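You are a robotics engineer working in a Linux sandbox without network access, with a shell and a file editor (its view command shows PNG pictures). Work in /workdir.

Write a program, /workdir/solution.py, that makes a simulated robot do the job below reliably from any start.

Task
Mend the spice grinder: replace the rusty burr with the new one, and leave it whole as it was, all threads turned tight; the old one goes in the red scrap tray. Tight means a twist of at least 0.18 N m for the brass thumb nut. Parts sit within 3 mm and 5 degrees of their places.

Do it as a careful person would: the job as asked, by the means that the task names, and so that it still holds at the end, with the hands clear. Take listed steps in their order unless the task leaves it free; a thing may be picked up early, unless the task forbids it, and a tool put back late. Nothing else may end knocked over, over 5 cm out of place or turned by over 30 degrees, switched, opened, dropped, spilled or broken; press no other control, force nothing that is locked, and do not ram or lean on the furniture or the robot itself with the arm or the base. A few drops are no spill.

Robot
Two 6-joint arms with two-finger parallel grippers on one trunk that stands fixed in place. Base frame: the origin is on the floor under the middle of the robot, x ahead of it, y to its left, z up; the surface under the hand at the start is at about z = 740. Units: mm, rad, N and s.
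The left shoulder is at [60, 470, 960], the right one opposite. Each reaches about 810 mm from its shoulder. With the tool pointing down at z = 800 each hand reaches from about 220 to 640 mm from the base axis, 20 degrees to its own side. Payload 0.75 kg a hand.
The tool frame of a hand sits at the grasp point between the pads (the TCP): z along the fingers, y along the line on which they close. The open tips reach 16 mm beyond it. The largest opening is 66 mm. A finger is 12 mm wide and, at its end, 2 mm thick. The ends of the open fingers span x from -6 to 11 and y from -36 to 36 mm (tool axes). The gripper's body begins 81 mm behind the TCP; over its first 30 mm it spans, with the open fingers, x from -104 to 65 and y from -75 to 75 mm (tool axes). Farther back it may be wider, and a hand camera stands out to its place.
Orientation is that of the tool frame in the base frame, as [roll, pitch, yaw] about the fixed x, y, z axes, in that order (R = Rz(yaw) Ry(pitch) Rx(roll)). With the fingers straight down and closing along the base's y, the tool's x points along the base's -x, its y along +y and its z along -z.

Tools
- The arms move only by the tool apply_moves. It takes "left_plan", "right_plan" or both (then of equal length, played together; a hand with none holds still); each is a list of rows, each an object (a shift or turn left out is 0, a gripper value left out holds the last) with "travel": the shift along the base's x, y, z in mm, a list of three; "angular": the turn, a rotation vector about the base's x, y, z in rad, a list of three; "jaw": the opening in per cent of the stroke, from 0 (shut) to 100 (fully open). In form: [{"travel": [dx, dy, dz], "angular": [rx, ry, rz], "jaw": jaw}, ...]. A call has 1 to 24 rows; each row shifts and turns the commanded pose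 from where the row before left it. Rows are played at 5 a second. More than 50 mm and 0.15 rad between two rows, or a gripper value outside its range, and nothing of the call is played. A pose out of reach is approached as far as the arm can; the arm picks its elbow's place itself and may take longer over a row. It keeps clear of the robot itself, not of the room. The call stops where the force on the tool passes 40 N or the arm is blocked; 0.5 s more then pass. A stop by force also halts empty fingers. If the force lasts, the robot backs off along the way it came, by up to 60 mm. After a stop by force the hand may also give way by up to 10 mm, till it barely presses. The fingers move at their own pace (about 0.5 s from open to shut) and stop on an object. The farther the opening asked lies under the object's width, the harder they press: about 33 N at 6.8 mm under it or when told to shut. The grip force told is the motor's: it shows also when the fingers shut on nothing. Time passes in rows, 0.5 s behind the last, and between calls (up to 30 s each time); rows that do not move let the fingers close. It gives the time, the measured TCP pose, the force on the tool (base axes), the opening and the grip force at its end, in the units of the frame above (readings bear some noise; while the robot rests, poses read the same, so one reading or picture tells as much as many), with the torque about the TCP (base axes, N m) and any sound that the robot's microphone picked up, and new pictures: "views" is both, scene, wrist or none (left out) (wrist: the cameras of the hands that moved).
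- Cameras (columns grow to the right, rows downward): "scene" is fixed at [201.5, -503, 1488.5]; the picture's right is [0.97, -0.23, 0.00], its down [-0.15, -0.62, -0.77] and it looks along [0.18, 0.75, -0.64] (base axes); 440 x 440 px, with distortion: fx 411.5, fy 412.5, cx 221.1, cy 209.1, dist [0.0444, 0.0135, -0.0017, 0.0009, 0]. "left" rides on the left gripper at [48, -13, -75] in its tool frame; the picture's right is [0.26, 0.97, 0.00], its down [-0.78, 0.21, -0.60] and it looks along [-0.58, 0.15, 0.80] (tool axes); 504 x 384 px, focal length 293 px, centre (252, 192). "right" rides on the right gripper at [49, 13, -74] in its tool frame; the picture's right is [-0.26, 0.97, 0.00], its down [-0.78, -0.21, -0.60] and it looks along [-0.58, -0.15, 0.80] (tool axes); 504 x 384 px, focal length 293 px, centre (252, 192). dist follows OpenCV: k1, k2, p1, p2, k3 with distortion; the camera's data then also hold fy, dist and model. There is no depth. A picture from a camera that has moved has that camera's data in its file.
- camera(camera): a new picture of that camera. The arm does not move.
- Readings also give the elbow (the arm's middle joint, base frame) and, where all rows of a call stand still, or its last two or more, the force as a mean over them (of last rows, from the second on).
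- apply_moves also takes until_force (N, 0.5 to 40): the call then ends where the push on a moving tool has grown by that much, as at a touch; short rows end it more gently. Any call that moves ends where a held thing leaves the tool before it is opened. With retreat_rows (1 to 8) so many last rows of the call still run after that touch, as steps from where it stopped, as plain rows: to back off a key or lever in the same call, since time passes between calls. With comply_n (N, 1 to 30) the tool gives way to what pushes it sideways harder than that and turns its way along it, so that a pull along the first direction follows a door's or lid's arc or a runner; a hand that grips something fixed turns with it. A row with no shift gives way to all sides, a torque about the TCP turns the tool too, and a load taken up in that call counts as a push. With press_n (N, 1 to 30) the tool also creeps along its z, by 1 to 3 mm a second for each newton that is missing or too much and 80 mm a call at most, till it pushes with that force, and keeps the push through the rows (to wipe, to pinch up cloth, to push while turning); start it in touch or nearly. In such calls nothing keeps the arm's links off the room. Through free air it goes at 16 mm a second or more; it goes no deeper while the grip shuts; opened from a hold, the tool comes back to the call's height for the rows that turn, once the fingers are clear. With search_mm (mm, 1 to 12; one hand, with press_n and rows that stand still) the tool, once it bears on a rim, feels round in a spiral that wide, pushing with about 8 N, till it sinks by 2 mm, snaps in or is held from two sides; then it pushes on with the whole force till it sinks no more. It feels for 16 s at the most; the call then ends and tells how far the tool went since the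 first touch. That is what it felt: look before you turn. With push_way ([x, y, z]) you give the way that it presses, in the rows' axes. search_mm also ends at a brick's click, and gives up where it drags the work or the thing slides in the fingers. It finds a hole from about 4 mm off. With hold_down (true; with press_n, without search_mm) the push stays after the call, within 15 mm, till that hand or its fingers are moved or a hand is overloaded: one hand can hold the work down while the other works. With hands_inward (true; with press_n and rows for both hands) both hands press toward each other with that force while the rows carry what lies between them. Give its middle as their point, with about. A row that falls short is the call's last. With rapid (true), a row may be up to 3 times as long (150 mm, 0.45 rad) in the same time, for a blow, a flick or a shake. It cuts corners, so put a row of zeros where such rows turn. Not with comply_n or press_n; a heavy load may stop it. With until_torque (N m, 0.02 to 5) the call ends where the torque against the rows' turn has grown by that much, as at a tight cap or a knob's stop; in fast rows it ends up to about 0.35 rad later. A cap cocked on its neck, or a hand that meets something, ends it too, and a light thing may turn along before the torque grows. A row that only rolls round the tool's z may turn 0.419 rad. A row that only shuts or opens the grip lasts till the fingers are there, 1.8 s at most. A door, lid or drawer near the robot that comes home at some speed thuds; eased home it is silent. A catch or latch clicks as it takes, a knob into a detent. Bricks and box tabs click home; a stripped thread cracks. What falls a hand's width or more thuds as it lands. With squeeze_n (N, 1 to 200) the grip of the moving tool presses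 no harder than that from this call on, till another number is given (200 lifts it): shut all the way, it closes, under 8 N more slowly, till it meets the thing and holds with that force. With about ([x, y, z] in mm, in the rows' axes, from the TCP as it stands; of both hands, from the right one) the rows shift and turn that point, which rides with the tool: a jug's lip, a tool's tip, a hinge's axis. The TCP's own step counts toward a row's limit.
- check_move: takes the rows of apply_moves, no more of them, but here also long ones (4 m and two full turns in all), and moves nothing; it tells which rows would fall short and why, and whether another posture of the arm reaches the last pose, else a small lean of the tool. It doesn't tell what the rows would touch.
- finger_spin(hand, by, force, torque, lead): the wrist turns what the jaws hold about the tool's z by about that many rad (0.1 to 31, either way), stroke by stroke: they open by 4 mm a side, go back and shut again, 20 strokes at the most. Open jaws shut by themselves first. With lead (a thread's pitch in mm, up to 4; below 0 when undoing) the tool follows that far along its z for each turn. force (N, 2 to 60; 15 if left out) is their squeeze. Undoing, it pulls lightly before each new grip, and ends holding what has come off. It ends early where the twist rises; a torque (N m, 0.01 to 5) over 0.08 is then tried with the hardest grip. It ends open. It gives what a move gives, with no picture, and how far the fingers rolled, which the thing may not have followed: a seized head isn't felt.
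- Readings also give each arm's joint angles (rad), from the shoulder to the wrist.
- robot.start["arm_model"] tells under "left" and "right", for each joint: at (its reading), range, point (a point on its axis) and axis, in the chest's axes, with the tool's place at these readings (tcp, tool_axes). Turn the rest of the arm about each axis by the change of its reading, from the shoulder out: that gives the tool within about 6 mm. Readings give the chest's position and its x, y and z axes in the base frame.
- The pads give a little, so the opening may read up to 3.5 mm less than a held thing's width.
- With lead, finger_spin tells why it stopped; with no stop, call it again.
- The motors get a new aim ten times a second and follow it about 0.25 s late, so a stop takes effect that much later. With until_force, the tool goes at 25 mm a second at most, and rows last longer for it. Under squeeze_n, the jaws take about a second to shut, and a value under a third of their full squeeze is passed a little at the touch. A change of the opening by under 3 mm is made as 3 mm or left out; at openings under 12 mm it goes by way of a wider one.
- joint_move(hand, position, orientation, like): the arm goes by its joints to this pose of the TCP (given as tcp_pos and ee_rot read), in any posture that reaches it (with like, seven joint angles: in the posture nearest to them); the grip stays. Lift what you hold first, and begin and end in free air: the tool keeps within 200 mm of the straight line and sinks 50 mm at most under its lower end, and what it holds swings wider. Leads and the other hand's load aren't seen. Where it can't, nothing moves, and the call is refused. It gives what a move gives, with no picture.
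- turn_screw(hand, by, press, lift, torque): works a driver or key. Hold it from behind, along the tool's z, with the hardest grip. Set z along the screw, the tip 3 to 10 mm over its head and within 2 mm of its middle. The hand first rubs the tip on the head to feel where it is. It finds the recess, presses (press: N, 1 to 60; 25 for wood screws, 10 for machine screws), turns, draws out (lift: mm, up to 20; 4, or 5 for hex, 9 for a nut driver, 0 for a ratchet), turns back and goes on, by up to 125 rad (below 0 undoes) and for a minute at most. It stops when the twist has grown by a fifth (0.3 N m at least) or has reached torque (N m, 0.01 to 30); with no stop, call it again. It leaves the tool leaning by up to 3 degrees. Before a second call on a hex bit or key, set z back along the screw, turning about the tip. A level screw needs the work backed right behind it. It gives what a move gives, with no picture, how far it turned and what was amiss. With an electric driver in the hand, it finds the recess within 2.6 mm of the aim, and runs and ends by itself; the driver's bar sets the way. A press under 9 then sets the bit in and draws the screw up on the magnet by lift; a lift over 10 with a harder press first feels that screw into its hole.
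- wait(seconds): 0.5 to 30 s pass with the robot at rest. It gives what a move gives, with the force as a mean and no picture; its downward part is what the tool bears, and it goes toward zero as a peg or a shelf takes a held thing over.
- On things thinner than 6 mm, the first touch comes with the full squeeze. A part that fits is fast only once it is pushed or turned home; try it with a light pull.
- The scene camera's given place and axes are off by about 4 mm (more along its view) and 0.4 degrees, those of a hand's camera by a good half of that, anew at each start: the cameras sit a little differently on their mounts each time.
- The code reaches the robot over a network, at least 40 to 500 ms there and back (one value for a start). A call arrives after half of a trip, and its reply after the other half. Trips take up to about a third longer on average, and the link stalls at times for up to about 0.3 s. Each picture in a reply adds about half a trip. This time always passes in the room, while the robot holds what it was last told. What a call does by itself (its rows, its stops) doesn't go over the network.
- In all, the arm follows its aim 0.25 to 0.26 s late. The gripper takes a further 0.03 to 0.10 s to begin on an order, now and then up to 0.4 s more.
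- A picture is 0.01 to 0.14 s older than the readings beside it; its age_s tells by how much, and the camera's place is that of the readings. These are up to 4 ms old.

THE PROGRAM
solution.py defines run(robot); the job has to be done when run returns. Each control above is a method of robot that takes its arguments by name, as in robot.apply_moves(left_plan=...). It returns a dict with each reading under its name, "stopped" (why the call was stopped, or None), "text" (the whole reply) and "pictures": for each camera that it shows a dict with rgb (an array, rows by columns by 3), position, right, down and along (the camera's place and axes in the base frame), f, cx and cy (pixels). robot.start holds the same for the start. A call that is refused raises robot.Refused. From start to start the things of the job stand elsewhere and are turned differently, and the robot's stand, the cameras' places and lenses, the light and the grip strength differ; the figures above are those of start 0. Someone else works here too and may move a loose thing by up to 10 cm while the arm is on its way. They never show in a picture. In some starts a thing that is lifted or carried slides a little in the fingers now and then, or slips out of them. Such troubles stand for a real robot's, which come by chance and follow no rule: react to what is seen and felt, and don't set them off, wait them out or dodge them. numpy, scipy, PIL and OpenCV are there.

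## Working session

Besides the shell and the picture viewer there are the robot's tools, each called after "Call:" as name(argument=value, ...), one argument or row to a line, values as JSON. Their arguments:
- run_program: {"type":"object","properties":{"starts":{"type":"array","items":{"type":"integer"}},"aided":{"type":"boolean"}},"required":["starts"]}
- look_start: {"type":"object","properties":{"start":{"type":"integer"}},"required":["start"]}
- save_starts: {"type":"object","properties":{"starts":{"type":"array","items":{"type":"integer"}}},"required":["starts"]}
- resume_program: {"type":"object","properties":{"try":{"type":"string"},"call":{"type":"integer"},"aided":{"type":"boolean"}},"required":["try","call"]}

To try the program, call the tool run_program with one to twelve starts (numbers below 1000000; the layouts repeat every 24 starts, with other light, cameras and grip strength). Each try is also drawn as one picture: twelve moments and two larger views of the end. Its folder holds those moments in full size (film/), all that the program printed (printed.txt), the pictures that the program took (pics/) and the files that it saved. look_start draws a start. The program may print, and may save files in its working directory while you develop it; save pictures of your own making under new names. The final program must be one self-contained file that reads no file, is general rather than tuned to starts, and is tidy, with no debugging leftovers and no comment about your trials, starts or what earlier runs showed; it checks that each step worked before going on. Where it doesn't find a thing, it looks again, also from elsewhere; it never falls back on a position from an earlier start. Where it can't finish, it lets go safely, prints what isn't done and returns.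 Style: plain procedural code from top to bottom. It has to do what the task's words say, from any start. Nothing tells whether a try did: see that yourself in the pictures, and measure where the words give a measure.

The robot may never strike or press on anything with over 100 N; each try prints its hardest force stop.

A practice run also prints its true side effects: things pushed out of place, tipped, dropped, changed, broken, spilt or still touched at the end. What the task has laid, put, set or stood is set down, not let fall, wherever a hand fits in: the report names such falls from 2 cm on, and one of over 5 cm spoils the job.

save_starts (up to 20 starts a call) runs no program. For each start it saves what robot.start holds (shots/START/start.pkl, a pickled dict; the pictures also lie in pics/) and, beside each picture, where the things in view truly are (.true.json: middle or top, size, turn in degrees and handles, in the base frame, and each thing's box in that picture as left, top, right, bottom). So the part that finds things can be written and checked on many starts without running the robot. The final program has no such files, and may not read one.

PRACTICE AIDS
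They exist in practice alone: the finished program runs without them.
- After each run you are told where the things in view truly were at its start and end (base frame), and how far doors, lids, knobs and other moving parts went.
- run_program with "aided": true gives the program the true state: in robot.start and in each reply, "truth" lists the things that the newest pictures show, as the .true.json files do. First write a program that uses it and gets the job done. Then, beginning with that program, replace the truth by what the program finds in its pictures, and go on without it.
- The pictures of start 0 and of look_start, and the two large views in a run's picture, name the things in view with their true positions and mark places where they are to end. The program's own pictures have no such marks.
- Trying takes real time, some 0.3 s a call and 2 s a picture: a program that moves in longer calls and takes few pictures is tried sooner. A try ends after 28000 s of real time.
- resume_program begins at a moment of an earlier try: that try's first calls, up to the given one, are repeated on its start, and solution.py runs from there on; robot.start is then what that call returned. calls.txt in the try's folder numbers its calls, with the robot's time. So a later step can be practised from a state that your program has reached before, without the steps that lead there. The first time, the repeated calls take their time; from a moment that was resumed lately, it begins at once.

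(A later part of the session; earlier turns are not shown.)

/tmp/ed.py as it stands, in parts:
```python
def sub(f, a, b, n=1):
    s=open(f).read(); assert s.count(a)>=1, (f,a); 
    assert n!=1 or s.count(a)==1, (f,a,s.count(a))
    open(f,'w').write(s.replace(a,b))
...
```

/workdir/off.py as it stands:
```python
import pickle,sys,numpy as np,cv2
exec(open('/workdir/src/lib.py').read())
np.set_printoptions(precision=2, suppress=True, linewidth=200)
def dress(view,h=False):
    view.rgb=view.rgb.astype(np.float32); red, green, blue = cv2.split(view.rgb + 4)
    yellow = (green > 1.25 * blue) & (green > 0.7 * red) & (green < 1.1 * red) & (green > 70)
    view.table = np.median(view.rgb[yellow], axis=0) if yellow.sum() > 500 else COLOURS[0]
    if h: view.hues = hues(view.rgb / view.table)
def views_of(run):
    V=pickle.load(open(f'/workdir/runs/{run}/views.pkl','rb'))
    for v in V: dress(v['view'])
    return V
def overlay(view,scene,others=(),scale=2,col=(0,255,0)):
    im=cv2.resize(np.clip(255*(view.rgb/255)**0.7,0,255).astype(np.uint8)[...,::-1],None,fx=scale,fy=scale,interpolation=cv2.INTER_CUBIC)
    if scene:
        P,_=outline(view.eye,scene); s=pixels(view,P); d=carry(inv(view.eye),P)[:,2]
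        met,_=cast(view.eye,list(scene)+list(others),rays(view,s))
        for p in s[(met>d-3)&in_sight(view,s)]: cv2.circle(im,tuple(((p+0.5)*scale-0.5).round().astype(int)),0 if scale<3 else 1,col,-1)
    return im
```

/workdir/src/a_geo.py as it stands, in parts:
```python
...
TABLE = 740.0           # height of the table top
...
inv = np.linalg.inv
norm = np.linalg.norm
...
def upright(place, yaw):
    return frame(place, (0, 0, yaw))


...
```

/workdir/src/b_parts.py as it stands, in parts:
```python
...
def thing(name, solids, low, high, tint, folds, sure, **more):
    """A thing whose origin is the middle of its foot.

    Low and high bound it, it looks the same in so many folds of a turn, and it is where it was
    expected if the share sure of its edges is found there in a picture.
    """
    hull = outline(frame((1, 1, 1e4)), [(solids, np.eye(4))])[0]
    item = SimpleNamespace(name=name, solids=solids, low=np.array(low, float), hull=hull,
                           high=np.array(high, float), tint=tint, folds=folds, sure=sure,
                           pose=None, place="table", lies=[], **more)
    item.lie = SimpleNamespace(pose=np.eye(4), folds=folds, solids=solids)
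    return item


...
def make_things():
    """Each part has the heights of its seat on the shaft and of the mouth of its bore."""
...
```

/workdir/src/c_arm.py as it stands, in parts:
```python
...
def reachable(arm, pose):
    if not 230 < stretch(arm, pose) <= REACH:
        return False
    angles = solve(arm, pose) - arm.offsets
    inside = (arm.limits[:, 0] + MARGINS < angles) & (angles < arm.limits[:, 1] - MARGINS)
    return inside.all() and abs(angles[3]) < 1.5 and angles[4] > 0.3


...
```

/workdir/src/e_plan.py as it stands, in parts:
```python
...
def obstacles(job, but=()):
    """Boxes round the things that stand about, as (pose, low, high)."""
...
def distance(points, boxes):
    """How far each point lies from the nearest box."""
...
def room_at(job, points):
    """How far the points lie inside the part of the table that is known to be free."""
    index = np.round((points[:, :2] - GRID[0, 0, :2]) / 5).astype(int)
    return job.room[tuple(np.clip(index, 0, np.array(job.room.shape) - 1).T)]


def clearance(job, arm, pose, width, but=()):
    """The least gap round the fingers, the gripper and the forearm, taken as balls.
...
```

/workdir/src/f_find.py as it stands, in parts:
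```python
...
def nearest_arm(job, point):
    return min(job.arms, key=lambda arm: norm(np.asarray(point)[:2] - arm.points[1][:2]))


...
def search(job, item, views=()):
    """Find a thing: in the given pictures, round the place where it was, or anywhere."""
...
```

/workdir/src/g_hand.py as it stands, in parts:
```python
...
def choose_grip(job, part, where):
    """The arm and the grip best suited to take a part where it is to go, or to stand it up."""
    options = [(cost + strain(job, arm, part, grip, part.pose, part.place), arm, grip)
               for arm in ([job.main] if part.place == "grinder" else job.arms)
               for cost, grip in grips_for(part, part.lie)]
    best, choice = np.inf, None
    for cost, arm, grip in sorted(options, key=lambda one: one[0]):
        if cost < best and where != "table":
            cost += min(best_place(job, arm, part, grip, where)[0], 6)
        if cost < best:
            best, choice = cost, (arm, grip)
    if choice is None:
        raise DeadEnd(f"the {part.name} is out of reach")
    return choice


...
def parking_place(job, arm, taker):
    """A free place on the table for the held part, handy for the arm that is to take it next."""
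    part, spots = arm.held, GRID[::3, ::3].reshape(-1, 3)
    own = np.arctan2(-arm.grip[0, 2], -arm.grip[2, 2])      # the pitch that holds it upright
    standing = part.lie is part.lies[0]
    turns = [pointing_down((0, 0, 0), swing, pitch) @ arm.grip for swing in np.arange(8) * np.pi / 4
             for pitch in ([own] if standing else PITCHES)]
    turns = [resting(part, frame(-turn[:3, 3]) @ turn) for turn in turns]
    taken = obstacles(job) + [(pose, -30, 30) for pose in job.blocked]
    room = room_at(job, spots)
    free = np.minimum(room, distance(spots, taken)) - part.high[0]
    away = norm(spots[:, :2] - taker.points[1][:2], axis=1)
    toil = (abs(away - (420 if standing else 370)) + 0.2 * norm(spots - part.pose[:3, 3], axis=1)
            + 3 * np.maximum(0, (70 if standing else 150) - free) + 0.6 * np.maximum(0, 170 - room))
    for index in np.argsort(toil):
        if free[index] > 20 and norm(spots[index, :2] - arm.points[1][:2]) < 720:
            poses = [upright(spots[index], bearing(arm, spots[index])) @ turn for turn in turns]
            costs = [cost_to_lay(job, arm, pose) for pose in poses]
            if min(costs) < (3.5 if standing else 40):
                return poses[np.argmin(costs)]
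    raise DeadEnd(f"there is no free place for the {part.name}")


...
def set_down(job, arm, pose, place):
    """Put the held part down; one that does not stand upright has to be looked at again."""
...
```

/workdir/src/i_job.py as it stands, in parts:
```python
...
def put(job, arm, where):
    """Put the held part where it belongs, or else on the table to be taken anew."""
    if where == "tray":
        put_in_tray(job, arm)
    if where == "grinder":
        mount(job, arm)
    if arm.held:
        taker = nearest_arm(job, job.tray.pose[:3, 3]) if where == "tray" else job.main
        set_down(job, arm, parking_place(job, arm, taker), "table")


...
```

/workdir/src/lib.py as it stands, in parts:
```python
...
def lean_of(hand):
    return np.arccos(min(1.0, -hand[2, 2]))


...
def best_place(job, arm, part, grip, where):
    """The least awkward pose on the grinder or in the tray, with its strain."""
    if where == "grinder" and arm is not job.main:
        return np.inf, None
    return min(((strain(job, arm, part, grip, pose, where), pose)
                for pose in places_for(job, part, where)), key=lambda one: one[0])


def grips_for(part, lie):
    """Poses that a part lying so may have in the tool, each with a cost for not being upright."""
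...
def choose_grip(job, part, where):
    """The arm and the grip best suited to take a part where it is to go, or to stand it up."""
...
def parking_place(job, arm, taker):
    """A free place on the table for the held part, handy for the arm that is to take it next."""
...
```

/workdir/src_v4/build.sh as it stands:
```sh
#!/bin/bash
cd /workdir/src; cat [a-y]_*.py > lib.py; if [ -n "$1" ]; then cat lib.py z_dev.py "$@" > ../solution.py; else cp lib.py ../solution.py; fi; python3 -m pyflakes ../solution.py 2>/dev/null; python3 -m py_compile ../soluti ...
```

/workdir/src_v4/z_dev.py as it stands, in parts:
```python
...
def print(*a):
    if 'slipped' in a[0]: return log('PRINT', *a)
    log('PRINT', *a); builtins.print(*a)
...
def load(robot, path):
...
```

Call:
run_program(
  starts=[82,83,84,85,86,87,88,89,90,91,92,93],
  aided=false,
)

```text
start 82: the program ran to its end; ended at 897 s after 496 calls; force stops 0; side effects: none; picture: runs/043_start82/film.png
truly, at the start (base frame, mm): spice grinder base middle [418.0, 192.0, 838.0], turned -111.0 degrees; new burr middle [399.0, 55.0, 758.0], turned -125.0 degrees; copper hopper middle [418.0, 192.0, 876.0], turned -111.0 degrees; grinder crank middle [402.0, 152.0, 933.0], turned -111.0 degrees; brass thumb nut middle [418.0, 192.0, 934.0], turned -111.0 degrees; rusty burr middle [418.0, 192.0, 858.0], turned -111.0 degrees; scrap top [520.0, -120.0, 744.0], turned -90.0 degrees; red scrap tray middle [520.0, -120.0, 755.0], turned -90.0 degrees
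truly, at the end (base frame, mm): spice grinder base middle [418.0, 193.0, 838.0], turned -111.0 degrees; new burr middle [418.0, 193.0, 858.0], turned -111.0 degrees; copper hopper middle [417.0, 193.0, 876.0], turned -111.0 degrees; grinder crank middle [402.0, 152.0, 933.0], turned -112.0 degrees; brass thumb nut middle [418.0, 193.0, 934.0], turned -124.0 degrees; rusty burr middle [516.0, -125.0, 762.0], turned -30.0 degrees; scrap top [520.0, -120.0, 744.0], turned -90.0 degrees

start 83: the program ran to its end; ended at 963 s after 492 calls; force stops 0; side effects: none; picture: runs/043_start83/film.png
truly, at the start (base frame, mm): spice grinder base middle [514.0, 282.0, 838.0], turned -90.0 degrees; new burr middle [291.0, -8.0, 758.0], turned -26.0 degrees; copper hopper middle [514.0, 282.0, 876.0], turned -90.0 degrees; grinder crank middle [514.0, 238.0, 933.0], turned -90.0 degrees; brass thumb nut middle [514.0, 282.0, 934.0], turned -90.0 degrees; rusty burr middle [514.0, 282.0, 858.0], turned -90.0 degrees; scrap top [513.0, 19.0, 744.0], turned -65.0 degrees
truly, at the end (base frame, mm): spice grinder base middle [514.0, 282.0, 838.0], turned -90.0 degrees; new burr middle [514.0, 282.0, 858.0], turned 0.0 degrees; copper hopper middle [513.0, 282.0, 876.0], turned -90.0 degrees; grinder crank middle [513.0, 238.0, 933.0], turned -91.0 degrees; brass thumb nut middle [514.0, 282.0, 934.0], turned -107.0 degrees; rusty burr middle [513.0, 17.0, 762.0], turned -121.0 degrees

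start 84: the program ran to its end; ended at 829 s after 530 calls; force stops 0; side effects: none; picture: runs/043_start84/film.png
truly, at the start (base frame, mm): spice grinder base middle [448.0, 149.0, 838.0], turned -90.0 degrees; new burr middle [401.0, 10.0, 758.0], turned -31.0 degrees; copper hopper middle [448.0, 149.0, 876.0], turned -90.0 degrees; grinder crank middle [448.0, 105.0, 933.0], turned -90.0 degrees; brass thumb nut middle [448.0, 149.0, 934.0], turned -90.0 degrees; rusty burr middle [448.0, 149.0, 858.0], turned -90.0 degrees; scrap top [470.0, -120.0, 744.0], turned -90.0 degrees; red scrap tray middle [470.0, -120.0, 755.0], turned -90.0 degrees
truly, at the end (base frame, mm): spice grinder base middle [448.0, 149.0, 838.0], turned -90.0 degrees; new burr middle [447.0, 149.0, 858.0], turned 0.0 degrees; copper hopper middle [447.0, 149.0, 876.0], turned -89.0 degrees; grinder crank middle [447.0, 105.0, 933.0], turned -91.0 degrees; brass thumb nut middle [448.0, 149.0, 934.0], turned 53.0 degrees; rusty burr middle [469.0, -122.0, 762.0], turned -126.0 degrees; scrap top [470.0, -120.0, 744.0], turned -90.0 degrees
the crank slipped out of the fingers; trying again

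start 85: the program ran to its end; ended at 863 s after 527 calls; force stops 0; side effects: none; picture: runs/043_start85/film.png
truly, at the start (base frame, mm): spice grinder base middle [389.0, 151.0, 838.0], turned -20.0 degrees; new burr middle [571.0, -124.0, 758.0], turned 47.0 degrees; copper hopper middle [389.0, 151.0, 876.0], turned -20.0 degrees; grinder crank middle [430.0, 136.0, 933.0], turned -20.0 degrees; brass thumb nut middle [389.0, 151.0, 934.0], turned -20.0 degrees; rusty burr middle [389.0, 151.0, 858.0], turned -20.0 degrees; scrap top [470.0, -270.0, 744.0], turned -90.0 degrees; red scrap tray middle [470.0, -270.0, 755.0], turned -90.0 degrees
truly, at the end (base frame, mm): spice grinder base middle [385.0, 150.0, 838.0], turned -24.0 degrees; new burr middle [385.0, 150.0, 858.0], turned 67.0 degrees; copper hopper middle [384.0, 150.0, 876.0], turned -24.0 degrees; grinder crank middle [424.0, 132.0, 933.0], turned -25.0 degrees; brass thumb nut middle [385.0, 150.0, 934.0], turned -5.0 degrees; rusty burr middle [469.0, -272.0, 762.0], turned 149.0 degrees; scrap top [470.0, -270.0, 744.0], turned -90.0 degrees

start 86: the program ran to its end; ended at 882 s after 509 calls; force stops 0; side effects: none; picture: runs/043_start86/film.png
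truly, at the start (base frame, mm): spice grinder base middle [473.0, 247.0, 838.0], turned -97.0 degrees; new burr middle [382.0, 25.0, 758.0], turned 74.0 degrees; copper hopper middle [473.0, 247.0, 876.0], turned -97.0 degrees; grinder crank middle [467.0, 203.0, 933.0], turned -97.0 degrees; brass thumb nut middle [473.0, 247.0, 934.0], turned -97.0 degrees; rusty burr middle [473.0, 247.0, 858.0], turned -97.0 degrees; scrap top [470.0, -220.0, 744.0], turned -90.0 degrees; red scrap tray middle [470.0, -220.0, 755.0], turned -90.0 degrees
truly, at the end (base frame, mm): spice grinder base middle [473.0, 247.0, 838.0], turned -97.0 degrees; new burr middle [472.0, 247.0, 858.0], turned 82.0 degrees; copper hopper middle [472.0, 246.0, 876.0], turned -97.0 degrees; grinder crank middle [467.0, 204.0, 933.0], turned -98.0 degrees; brass thumb nut middle [473.0, 247.0, 934.0], turned 166.0 degrees; rusty burr middle [469.0, -222.0, 762.0], turned -120.0 degrees; scrap top [470.0, -220.0, 744.0], turned -90.0 degrees

start 87: the program ran to its end; ended at 805 s after 508 calls; force stops 0; side effects: none; picture: runs/043_start87/film.png
truly, at the start (base frame, mm): spice grinder base middle [420.0, 157.0, 838.0], turned -137.0 degrees; new burr middle [319.0, 20.0, 758.0], turned -77.0 degrees; copper hopper middle [420.0, 157.0, 876.0], turned -137.0 degrees; grinder crank middle [387.0, 127.0, 933.0], turned -137.0 degrees; brass thumb nut middle [420.0, 157.0, 934.0], turned -137.0 degrees; rusty burr middle [420.0, 157.0, 858.0], turned -137.0 degrees; scrap top [520.0, -120.0, 744.0], turned -90.0 degrees; red scrap tray middle [520.0, -120.0, 755.0], turned -90.0 degrees
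truly, at the end (base frame, mm): spice grinder base middle [420.0, 157.0, 838.0], turned -137.0 degrees; new burr middle [420.0, 157.0, 858.0], turned -46.0 degrees; copper hopper middle [420.0, 157.0, 876.0], turned -137.0 degrees; grinder crank middle [388.0, 128.0, 933.0], turned -138.0 degrees; brass thumb nut middle [420.0, 157.0, 934.0], turned -112.0 degrees; rusty burr middle [520.0, -121.0, 762.0], turned -31.0 degrees; scrap top [520.0, -120.0, 744.0], turned -90.0 degrees

start 88: the program ran to its end; ended at 1073 s after 561 calls; force stops 0; side effects: none; picture: runs/043_start88/film.png
truly, at the start (base frame, mm): spice grinder base middle [511.0, 160.0, 838.0], turned -108.0 degrees; new burr middle [506.0, 14.0, 758.0], turned 44.0 degrees; copper hopper middle [511.0, 160.0, 876.0], turned -108.0 degrees; grinder crank middle [498.0, 119.0, 933.0], turned -108.0 degrees; brass thumb nut middle [511.0, 160.0, 934.0], turned -108.0 degrees; rusty burr middle [511.0, 160.0, 858.0], turned -108.0 degrees; scrap top [403.0, -195.0, 744.0], turned -15.0 degrees; red scrap tray middle [403.0, -195.0, 755.0], turned -15.0 degrees
truly, at the end (base frame, mm): spice grinder base middle [511.0, 160.0, 838.0], turned -108.0 degrees; new burr middle [511.0, 160.0, 858.0], turned 72.0 degrees; copper hopper middle [512.0, 160.0, 876.0], turned -108.0 degrees; grinder crank middle [498.0, 119.0, 933.0], turned -108.0 degrees; brass thumb nut middle [511.0, 160.0, 934.0], turned -91.0 degrees; rusty burr middle [403.0, -195.0, 762.0], turned -134.0 degrees; scrap top [403.0, -195.0, 744.0], turned -15.0 degrees

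start 89: the program ran to its end; ended at 846 s after 494 calls; force stops 0; side effects: none; picture: runs/043_start89/film.png
truly, at the start (base frame, mm): spice grinder base middle [484.0, 281.0, 838.0], turned -18.0 degrees; new burr middle [420.0, -74.0, 758.0], turned 92.0 degrees; copper hopper middle [484.0, 281.0, 876.0], turned -18.0 degrees; grinder crank middle [526.0, 267.0, 933.0], turned -18.0 degrees; brass thumb nut middle [484.0, 281.0, 934.0], turned -18.0 degrees; rusty burr middle [484.0, 281.0, 858.0], turned -18.0 degrees; scrap top [411.0, 69.0, 744.0], turned -103.0 degrees
truly, at the end (base frame, mm): spice grinder base middle [481.0, 279.0, 838.0], turned -21.0 degrees; new burr middle [480.0, 279.0, 858.0], turned 160.0 degrees; copper hopper middle [480.0, 279.0, 876.0], turned -23.0 degrees; grinder crank middle [521.0, 263.0, 933.0], turned -22.0 degrees; brass thumb nut middle [481.0, 279.0, 934.0], turned 9.0 degrees

start 90: the program ran to its end; ended at 905 s after 531 calls; force stops 0; side effects: none; picture: runs/043_start90/film.png
truly, at the start (base frame, mm): spice grinder base middle [434.0, 86.0, 838.0], turned -122.0 degrees; new burr middle [536.0, -54.0, 758.0], turned 108.0 degrees; copper hopper middle [434.0, 86.0, 876.0], turned -122.0 degrees; grinder crank middle [411.0, 49.0, 933.0], turned -122.0 degrees; brass thumb nut middle [434.0, 86.0, 934.0], turned -122.0 degrees; rusty burr middle [434.0, 86.0, 858.0], turned -122.0 degrees; scrap top [520.0, -220.0, 744.0], turned -90.0 degrees
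truly, at the end (base frame, mm): spice grinder base middle [434.0, 86.0, 838.0], turned -122.0 degrees; new burr middle [434.0, 87.0, 858.0], turned 59.0 degrees; copper hopper middle [434.0, 87.0, 876.0], turned -121.0 degrees; grinder crank middle [411.0, 50.0, 933.0], turned -122.0 degrees; brass thumb nut middle [434.0, 86.0, 934.0], turned -115.0 degrees; rusty burr middle [522.0, -222.0, 762.0], turned 59.0 degrees; scrap top [520.0, -220.0, 744.0], turned -90.0 degrees

start 91: the program ran to its end; ended at 793 s after 465 calls; force stops 0; side effects: none; picture: runs/043_start91/film.png
truly, at the start (base frame, mm): spice grinder base middle [538.0, 287.0, 838.0], turned -124.0 degrees; new burr middle [481.0, 137.0, 758.0], turned -91.0 degrees; copper hopper middle [538.0, 287.0, 876.0], turned -124.0 degrees; grinder crank middle [514.0, 251.0, 933.0], turned -124.0 degrees; brass thumb nut middle [538.0, 287.0, 934.0], turned -124.0 degrees; rusty burr middle [538.0, 287.0, 858.0], turned -124.0 degrees; scrap top [506.0, -1.0, 744.0], turned 7.0 degrees
truly, at the end (base frame, mm): spice grinder base middle [538.0, 287.0, 838.0], turned -124.0 degrees; new burr middle [538.0, 288.0, 858.0], turned -124.0 degrees; copper hopper middle [538.0, 288.0, 876.0], turned -124.0 degrees; grinder crank middle [514.0, 251.0, 933.0], turned -125.0 degrees; brass thumb nut middle [538.0, 287.0, 934.0], turned -118.0 degrees; rusty burr middle [508.0, -2.0, 762.0], turned -142.0 degrees; scrap top [506.0, -1.0, 744.0], turned 7.0 degrees

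start 92: the program ran to its end; ended at 943 s after 553 calls; force stops 0; side effects: none; picture: runs/043_start92/film.png
truly, at the start (base frame, mm): spice grinder base middle [396.0, 62.0, 838.0], turned -142.0 degrees; new burr middle [537.0, -82.0, 758.0], turned -112.0 degrees; copper hopper middle [396.0, 62.0, 876.0], turned -142.0 degrees; grinder crank middle [362.0, 35.0, 933.0], turned -142.0 degrees; brass thumb nut middle [396.0, 62.0, 934.0], turned -142.0 degrees; rusty burr middle [396.0, 62.0, 858.0], turned -142.0 degrees; scrap top [463.0, -229.0, 744.0], turned 98.0 degrees; red scrap tray middle [463.0, -229.0, 755.0], turned 98.0 degrees
truly, at the end (base frame, mm): spice grinder base middle [396.0, 62.0, 838.0], turned -142.0 degrees; new burr middle [499.0, -57.0, 758.0], turned -109.0 degrees; copper hopper middle [464.0, 359.0, 776.0], turned -106.0 degrees; grinder crank middle [440.0, 451.0, 761.0], turned 176.0 degrees; brass thumb nut middle [433.0, 257.0, 750.0], turned -80.0 degrees; rusty burr middle [462.0, -231.0, 762.0], turned -172.0 degrees; scrap top [463.0, -229.0, 744.0], turned 98.0 degrees
Giving up: 14 tries were of no avail.
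Not done: bringing the new burr to the grinder.
Not done: bringing the hopper to the grinder.
Not done: bringing the crank to the grinder.
Not done: bringing the thumb nut to the grinder.

start 93: the program ran to its end; ended at 762 s after 473 calls; force stops 0; side effects: none; picture: runs/043_start93/film.png
truly, at the start (base frame, mm): spice grinder base middle [474.0, 194.0, 838.0], turned -155.0 degrees; new burr middle [489.0, 39.0, 758.0], turned -77.0 degrees; copper hopper middle [474.0, 194.0, 876.0], turned -155.0 degrees; grinder crank middle [434.0, 176.0, 933.0], turned -155.0 degrees; brass thumb nut middle [474.0, 194.0, 934.0], turned -155.0 degrees; rusty burr middle [474.0, 194.0, 858.0], turned -155.0 degrees; scrap top [544.0, -92.0, 744.0], turned 25.0 degrees; red scrap tray middle [544.0, -92.0, 755.0], turned 25.0 degrees
truly, at the end (base frame, mm): spice grinder base middle [474.0, 195.0, 838.0], turned -155.0 degrees; new burr middle [474.0, 195.0, 858.0], turned -65.0 degrees; copper hopper middle [474.0, 195.0, 876.0], turned -155.0 degrees; grinder crank middle [435.0, 177.0, 933.0], turned -156.0 degrees; brass thumb nut middle [474.0, 195.0, 934.0], turned -135.0 degrees; rusty burr middle [546.0, -92.0, 762.0], turned 173.0 degrees
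```

```bash
cd /workdir; ls runs/043_start92 runs/043_start92/film; head -5 runs/043_start92/calls.txt | cut -c1-200; cat runs/043_start92/printed.txt; ls runs/043_start92/pics | grep png | tr '\n' ' ' | sed 's/\.png//g; s/_left/l/g; s/_right/r/g'
```

```text
runs/043_start92:
calls.txt
film
film.png
pics
printed.txt
solution.py

runs/043_start92/film:
00_0s.png
01_43s.png
02_70s.png
03_113s.png
04_165s.png
05_237s.png
06_296s.png
07_407s.png
08_503s.png
09_688s.png
10_809s.png
11_943s.png
1 0.9 s joint_move
2 1.9 s joint_move
3 7.5 s apply_moves
4 11.4 s apply_moves
5 12.4 s apply_moves
Giving up: 14 tries were of no avail.
Not done: bringing the new burr to the grinder.
Not done: bringing the hopper to the grinder.
Not done: bringing the crank to the grinder.
Not done: bringing the thumb nut to the grinder.
000l 000r 000_scene 007l 011l 015l 019r 022r 026r 030l 037r 041r 045r 049r 052r 061l 066l 070l 074l 077l 081l 088r 091r 098l 104l 108l 118l 126l 135l 141l 149l 158l 172l 193l 198l 217l 222l 236l 240l 258r 264r 270r 276r 281r 286r 302r 308r 324r 330r 345r 353r 368r 374r 389r 394r 406r 413r 431r 437r 455r 460r 475r 480r 497r 502r 521r 526r 543r 550r 566r 571r 588r 594r 
```

View /workdir/runs/043_start89/film.png

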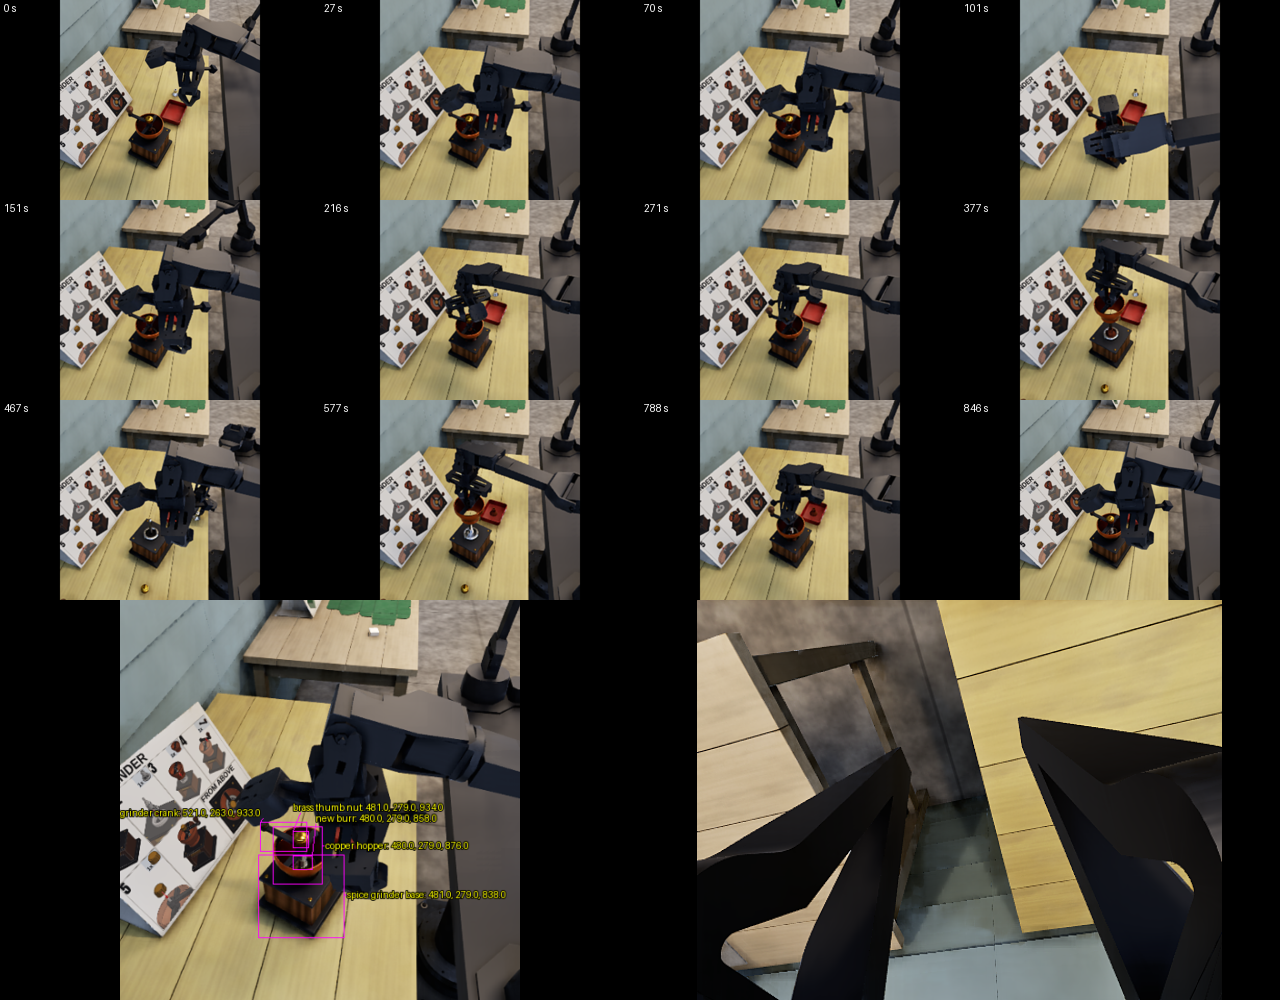

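```bash
cd /workdir; cat > relay.py <<'E'
exec(open('/workdir/off.py').read())
import glob,re,copy,time
def state(d,tag):
    m=[re.search(r'call (\d+)',l)[1] for l in open(d+'/log.txt') if l.startswith('== '+tag)]
    if not m: return None
    job=pickle.load(open(f'{d}/state_{m[0]}.pkl','rb')); new=make_things()
    for a,b in zip(job.things,new.things): vars(a).update({k:v for k,v in vars(b).items() if k not in ('pose','place')})
    for k,v in vars(new).items(): vars(job).setdefault(k,v)
    return job
def plan(job,part,where):
    s=''
    for n in range(5):
        try:
            arm,grip=choose_grip(job,part,where)
            s+=f' {arm.name[0]}{lean_of(part.pose@inv(grip)):.2f}'
            arm.held,arm.grip,part.place=part,grip,'hand'
            cost,pose=best_place(job,arm,part,grip,where)
            if cost<=(6 if where=='grinder' else 1e9): arm.held=None; return n,s
            taker=nearest_arm(job,job.tray.pose[:3,3]) if where=='tray' else job.main
            pose=parking_place(job,arm,taker)
        except DeadEnd as e: return 9,s+' '+str(e)
        part.pose=pose; part.place='table'; arm.held=None; part.giver=arm; s+=f'({pose[0,3]:.0f},{pose[1,3]:.0f} r{room_at(job,pose[None,:3,3])[0]:.0f})'
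    return 8,s
dirs={}
for d in sorted(glob.glob('runs/02[567]_*')+glob.glob('runs/031_*')):
    if state(d,'done rusty'): dirs[int(d.split('start')[1])%24]=d
if __name__=='__main__':
  half=int(sys.argv[1]); N=int(sys.argv[2])
  for L,d in sorted(dirs.items()):
    if L%2!=half: continue
    rng=np.random.default_rng(L)
    for tag,name,where in (('done hopper','old','tray'),('done rusty','new','grinder')):
        for k in range(N):
            job=state(d,tag); part=getattr(job,name)
            if k:
                p0=part.pose[:2,3] if name=='new' else (job.base.pose[:2,3]+job.tray.pose[:2,3])/2
                for _ in range(200):
                    p=np.r_[p0+rng.uniform(-110,110,2),TABLE]
                    if room_at(job,p[None])[0]>25 and distance(p[None],obstacles(job,[part.name]))[0]>45: break
                part.pose=upright(p,rng.uniform(-3,3)); part.place='table'
            p=part.pose[:2,3].round(); n,s=plan(job,part,where)
            print(L,name,k,n,p,s,flush=True)
E
(time python3 relay.py 0 4 > /tmp/r0.txt) 2>&1 | grep real & python3 relay.py 1 4 > /tmp/r1.txt; wait; cat /tmp/r[01].txt | awk '{print $2,$4}' | sort | uniq -c; cat /tmp/r[01].txt | awk '$4>=2' | cut -c1-150; cat /tmp/r[01].txt | awk '{print $1}' | sort -un | tr '\n' ' '
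```

```text
real	1m18.673s
     51 new 0
     30 new 1
      2 new 2
      4 new 8
      1 new 9
     57 old 0
     24 old 1
      7 old 9
6 old 2 9 [630.  61.]  the rusty burr is out of reach
6 old 3 9 [673.  85.]  the rusty burr is out of reach
6 new 0 2 [444. -89.]  r0.00(475,-50 r93) r0.15(475,-5 r90) l0.30
6 new 3 2 [ 525. -168.]  r0.00(475,-50 r93) r0.15(475,-5 r90) l0.30
18 old 1 9 [570.  26.]  the rusty burr is out of reach
20 new 0 8 [544. -73.]  r0.30(505,-50 r194) r0.30(505,-50 r194) r0.30(505,-50 r194) r0.30(505,-50 r194) r0.30(505,-50 r194)
20 new 2 8 [ 604. -145.]  r0.30(505,-50 r194) r0.30(505,-50 r194) r0.30(505,-50 r194) r0.30(505,-50 r194) r0.30(505,-50 r194)
20 new 3 8 [488. -65.]  r0.15(505,-50 r194) r0.30(505,-50 r194) r0.30(505,-50 r194) r0.30(505,-50 r194) r0.30(505,-50 r194)
22 old 1 9 [581.  39.]  the rusty burr is out of reach
22 new 2 8 [552.  -3.]  r0.60(535,-20 r150) r0.45(535,-20 r150) r0.45(535,-20 r150) r0.45(535,-20 r150) r0.45(535,-20 r150)
3 new 3 9 [736.   6.]  the new burr is out of reach
5 old 3 9 [595. 139.]  the rusty burr is out of reach
21 old 1 9 [563.  74.]  the rusty burr is out of reach
21 old 3 9 [602.  89.]  the rusty burr is out of reach
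0 1 2 3 4 5 6 7 8 9 10 12 13 15 16 17 18 19 20 21 22 23 
```

```bash
cd /workdir; cat > /tmp/t2.py <<'E'
import sys; sys.argv=['x']; __name__='m'
exec(open('/workdir/relay.py').read())
for L,p in ((18,(570,26)),(22,(581,39)),(21,(563,74)),(21,(602,89)),(5,(595,139)),(6,(630,61))):
    job=state(dirs[L],'done hopper'); part=job.old; part.pose=upright((*p,TABLE),0); part.place='table'
    print(L,p,'base',job.base.pose[:2,3].round(),'tray',job.tray.pose[:2,3].round(),'new',job.new.pose[:2,3].round(),'room',room_at(job,part.pose[None,:3,3]))
    for arm in job.arms:
        out=[]
        for c,g in grips_for(part,part.lie):
            h=part.pose@inv(g)
            if reachable(arm,h): out.append((round(clearance(job,arm,h,38,[part.name]),0),round(lean_of(h),2)))
        print('  ',arm.name,round(norm(part.pose[:2,3]-arm.points[1][:2])),len(out),sorted(out)[-3:])
E
python3 /tmp/t2.py; grep -E "^(20|22|6|4) new" /tmp/r0.txt | cut -c1-100 | head -16
```

```text
18 (570, 26) base [434.  94.] tray [ 526. -212.] new [539. -45.] room [82.95]
   left 676 22 [(np.float64(-17.0), np.float64(0.68)), (np.float64(-17.0), np.float64(0.75)), (np.float64(-17.0), np.float64(0.75))]
   right 712 7 [(np.float64(-14.0), np.float64(0.68)), (np.float64(-8.0), np.float64(0.82)), (np.float64(-2.0), np.float64(0.75))]
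22 (581, 39) base [435. 101.] tray [ 573. -171.] new [473. -52.] room [95.]
   left 676 23 [(np.float64(-17.0), np.float64(0.75)), (np.float64(-17.0), np.float64(0.75)), (np.float64(-17.0), np.float64(0.82))]
   right 729 1 [(np.float64(2.0), np.float64(0.82))]
21 (563, 74) base [467. 193.] tray [535. -93.] new [480.  38.] room [145.]
   left 640 40 [(np.float64(-4.0), np.float64(0.3)), (np.float64(-4.0), np.float64(0.3)), (np.float64(-4.0), np.float64(0.3))]
   right 741 0 []
21 (602, 89) base [467. 193.] tray [535. -93.] new [480.  38.] room [110.]
   left 662 27 [(np.float64(-16.0), np.float64(0.45)), (np.float64(-13.0), np.float64(0.75)), (np.float64(-13.0), np.float64(0.82))]
   right 778 0 []
5 (595, 139) base [490. 250.] tray [ 524. -123.] new [510.  61.] room [56.97]
   left 629 46 [(np.float64(-3.0), np.float64(0.6)), (np.float64(-1.0), np.float64(0.68)), (np.float64(-1.0), np.float64(0.75))]
   right 810 0 []
6 (630, 61) base [532. 216.] tray [ 669. -171.] new [444. -89.] room [106.94]
   left 702 11 [(np.float64(-14.0), np.float64(0.75)), (np.float64(-11.0), np.float64(0.68)), (np.float64(-7.0), np.float64(0.6))]
   right 779 0 []
4 new 0 1 [ 263. -338.]  r0.00(265,85 r80) l0.00
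4 new 1 1 [ 365. -253.]  r0.00(265,85 r80) l0.00
4 new 2 1 [ 316. -438.]  r0.00(265,85 r80) l0.00
4 new 3 1 [ 272. -267.]  r0.00(265,85 r80) l0.00
6 new 0 2 [444. -89.]  r0.00(475,-50 r93) r0.15(475,-5 r90) l0.30
6 new 1 0 [430. -61.]  l0.30
6 new 2 1 [501. -80.]  r0.15(475,-5 r90) l0.30
6 new 3 2 [ 525. -168.]  r0.00(475,-50 r93) r0.15(475,-5 r90) l0.30
20 new 0 8 [544. -73.]  r0.30(505,-50 r194) r0.30(505,-50 r194) r0.30(505,-50 r194) r0.30(505,-50 r1
20 new 1 1 [569. -30.]  r0.60(295,145 r60) l0.00
20 new 2 8 [ 604. -145.]  r0.30(505,-50 r194) r0.30(505,-50 r194) r0.30(505,-50 r194) r0.30(505,-50 
20 new 3 8 [488. -65.]  r0.15(505,-50 r194) r0.30(505,-50 r194) r0.30(505,-50 r194) r0.30(505,-50 r1
22 new 0 1 [473. -52.]  r0.15(385,-80 r95) l0.30
22 new 1 1 [488. -32.]  r0.30(385,-80 r95) l0.30
22 new 2 8 [552.  -3.]  r0.60(535,-20 r150) r0.45(535,-20 r150) r0.45(535,-20 r150) r0.45(535,-20 r1
22 new 3 1 [ 382. -122.]  r0.00(385,-80 r95) l0.30
```

```bash
cd /workdir/src; python3 - <<'E'
import sys; sys.path.insert(0,'/tmp')
from ed import *
sub('g_hand.py','''    toil = (abs(away - (420 if standing else 370)) + 0.2 * norm(spots - part.pose[:3, 3], axis=1)
            + 3 * np.maximum(0, (70 if standing else 150) - free) + 0.6 * np.maximum(0, 170 - room))
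''','''    toil = (abs(away - (420 if standing else 370)) + 4 * np.maximum(0, away - 610)
            + 0.2 * norm(spots - part.pose[:3, 3], axis=1) + 0.6 * np.maximum(0, 170 - room)
            + 3 * np.maximum(0, (70 if standing else 150) - free))
''')
sub('g_hand.py','''            cost += min(best_place(job, arm, part, grip, where)[0], 6)
''','''            cost += min(best_place(job, arm, part, grip, where)[0], 12 if arm is part.giver else 6)
''')
sub('g_hand.py','''    """The arm and the grip best suited to take a part where it is to go, or to stand it up."""
''','''    """The arm and the grip best suited to take a part where it is to go, or to stand it up.

    An arm that has handed the part over to the other takes it back only if need be.
    """
''')
sub('b_parts.py','pose=None, place="table", lies=[], **more)','pose=None, place="table", giver=None, lies=[], **more)')
sub('i_job.py','''        set_down(job, arm, parking_place(job, arm, taker), "table")
''','''        arm.held.giver = None if arm is taker else arm
        set_down(job, arm, parking_place(job, arm, taker), "table")
''')
E
./build.sh; cd ..; sed -i 's/part.giver=arm;/part.giver=None if arm is taker else arm;/' relay.py
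python3 relay.py 0 8 > /tmp/r0.txt & python3 relay.py 1 8 > /tmp/r1.txt; wait; cat /tmp/r[01].txt | awk '{print $2,$4}' | sort | uniq -c; cat /tmp/r[01].txt | awk '$4>=2' | grep -v "old.*out of reach" | cut -c1-150;  cat /tmp/r[01].txt | awk '$3==0 && $4>0' | cut -c1-100
```

```text
     95 new 0
     75 new 1
      6 new 9
    137 old 0
     26 old 1
     13 old 9
16 new 2 9 [606.  43.]  the new burr is out of reach
3 new 3 9 [685.  99.]  the new burr is out of reach
3 new 4 9 [704.  85.]  the new burr is out of reach
3 new 5 9 [702.  34.]  the new burr is out of reach
3 new 6 9 [715. -38.]  the new burr is out of reach
21 new 5 9 [571. 111.]  the new burr is out of reach
0 old 0 1 [359.  89.]  l0.00(460,340 r227) l0.45
2 old 0 1 [476. 160.]  l0.00(280,-80 r95) r0.00
4 old 0 1 [421.  91.]  l0.00(265,-50 r80) r0.00
4 new 0 1 [ 263. -338.]  r0.00(265,85 r80) l0.00
6 old 0 1 [532. 216.]  l0.15(460,-5 r75) r0.60
6 new 0 1 [444. -89.]  r0.00(430,-5 r45) l0.15
10 old 0 1 [418. 194.]  l0.00(340,-50 r100) r0.00
12 old 0 1 [445. 145.]  l0.00(280,-80 r95) r0.00
16 old 0 1 [509. 163.]  l0.15(400,-50 r165) r0.00
18 old 0 1 [434.  94.]  l0.00(355,-50 r115) r0.00
18 new 0 1 [539. -45.]  r0.45(295,115 r60) l0.00
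20 old 0 1 [401.  71.]  l0.00(325,-65 r85) r0.00
20 new 0 1 [544. -73.]  r0.30(325,-80 r85) l0.15
22 old 0 1 [434. 102.]  l0.00(370,-35 r80) r0.15
22 new 0 1 [473. -52.]  r0.15(370,-50 r80) l0.15
1 old 0 1 [423.  40.]  l0.14(310,-95 r75) r0.00
1 new 0 1 [ 346. -268.]  r0.00(280,85 r45) l0.15
3 old 0 1 [448. 245.]  l0.00(400,-20 r110) r0.45
3 new 0 1 [632.  50.]  l0.75(400,85 r110) l0.00
5 old 0 1 [490. 250.]  l0.00(325,-65 r85) r0.00
7 old 0 1 [427. 149.]  l0.00(250,-95 r55) r0.00
13 old 0 1 [391. 156.]  l0.00(325,-65 r130) r0.00
13 new 0 1 [ 576. -119.]  r0.30(295,25 r100) l0.00
15 old 0 1 [423. 159.]  l0.00(325,-65 r85) r0.15
17 new 0 1 [416. -80.]  r0.00(295,70 r60) l0.00
21 old 0 1 [467. 194.]  l0.00(370,-35 r90) r0.15
```

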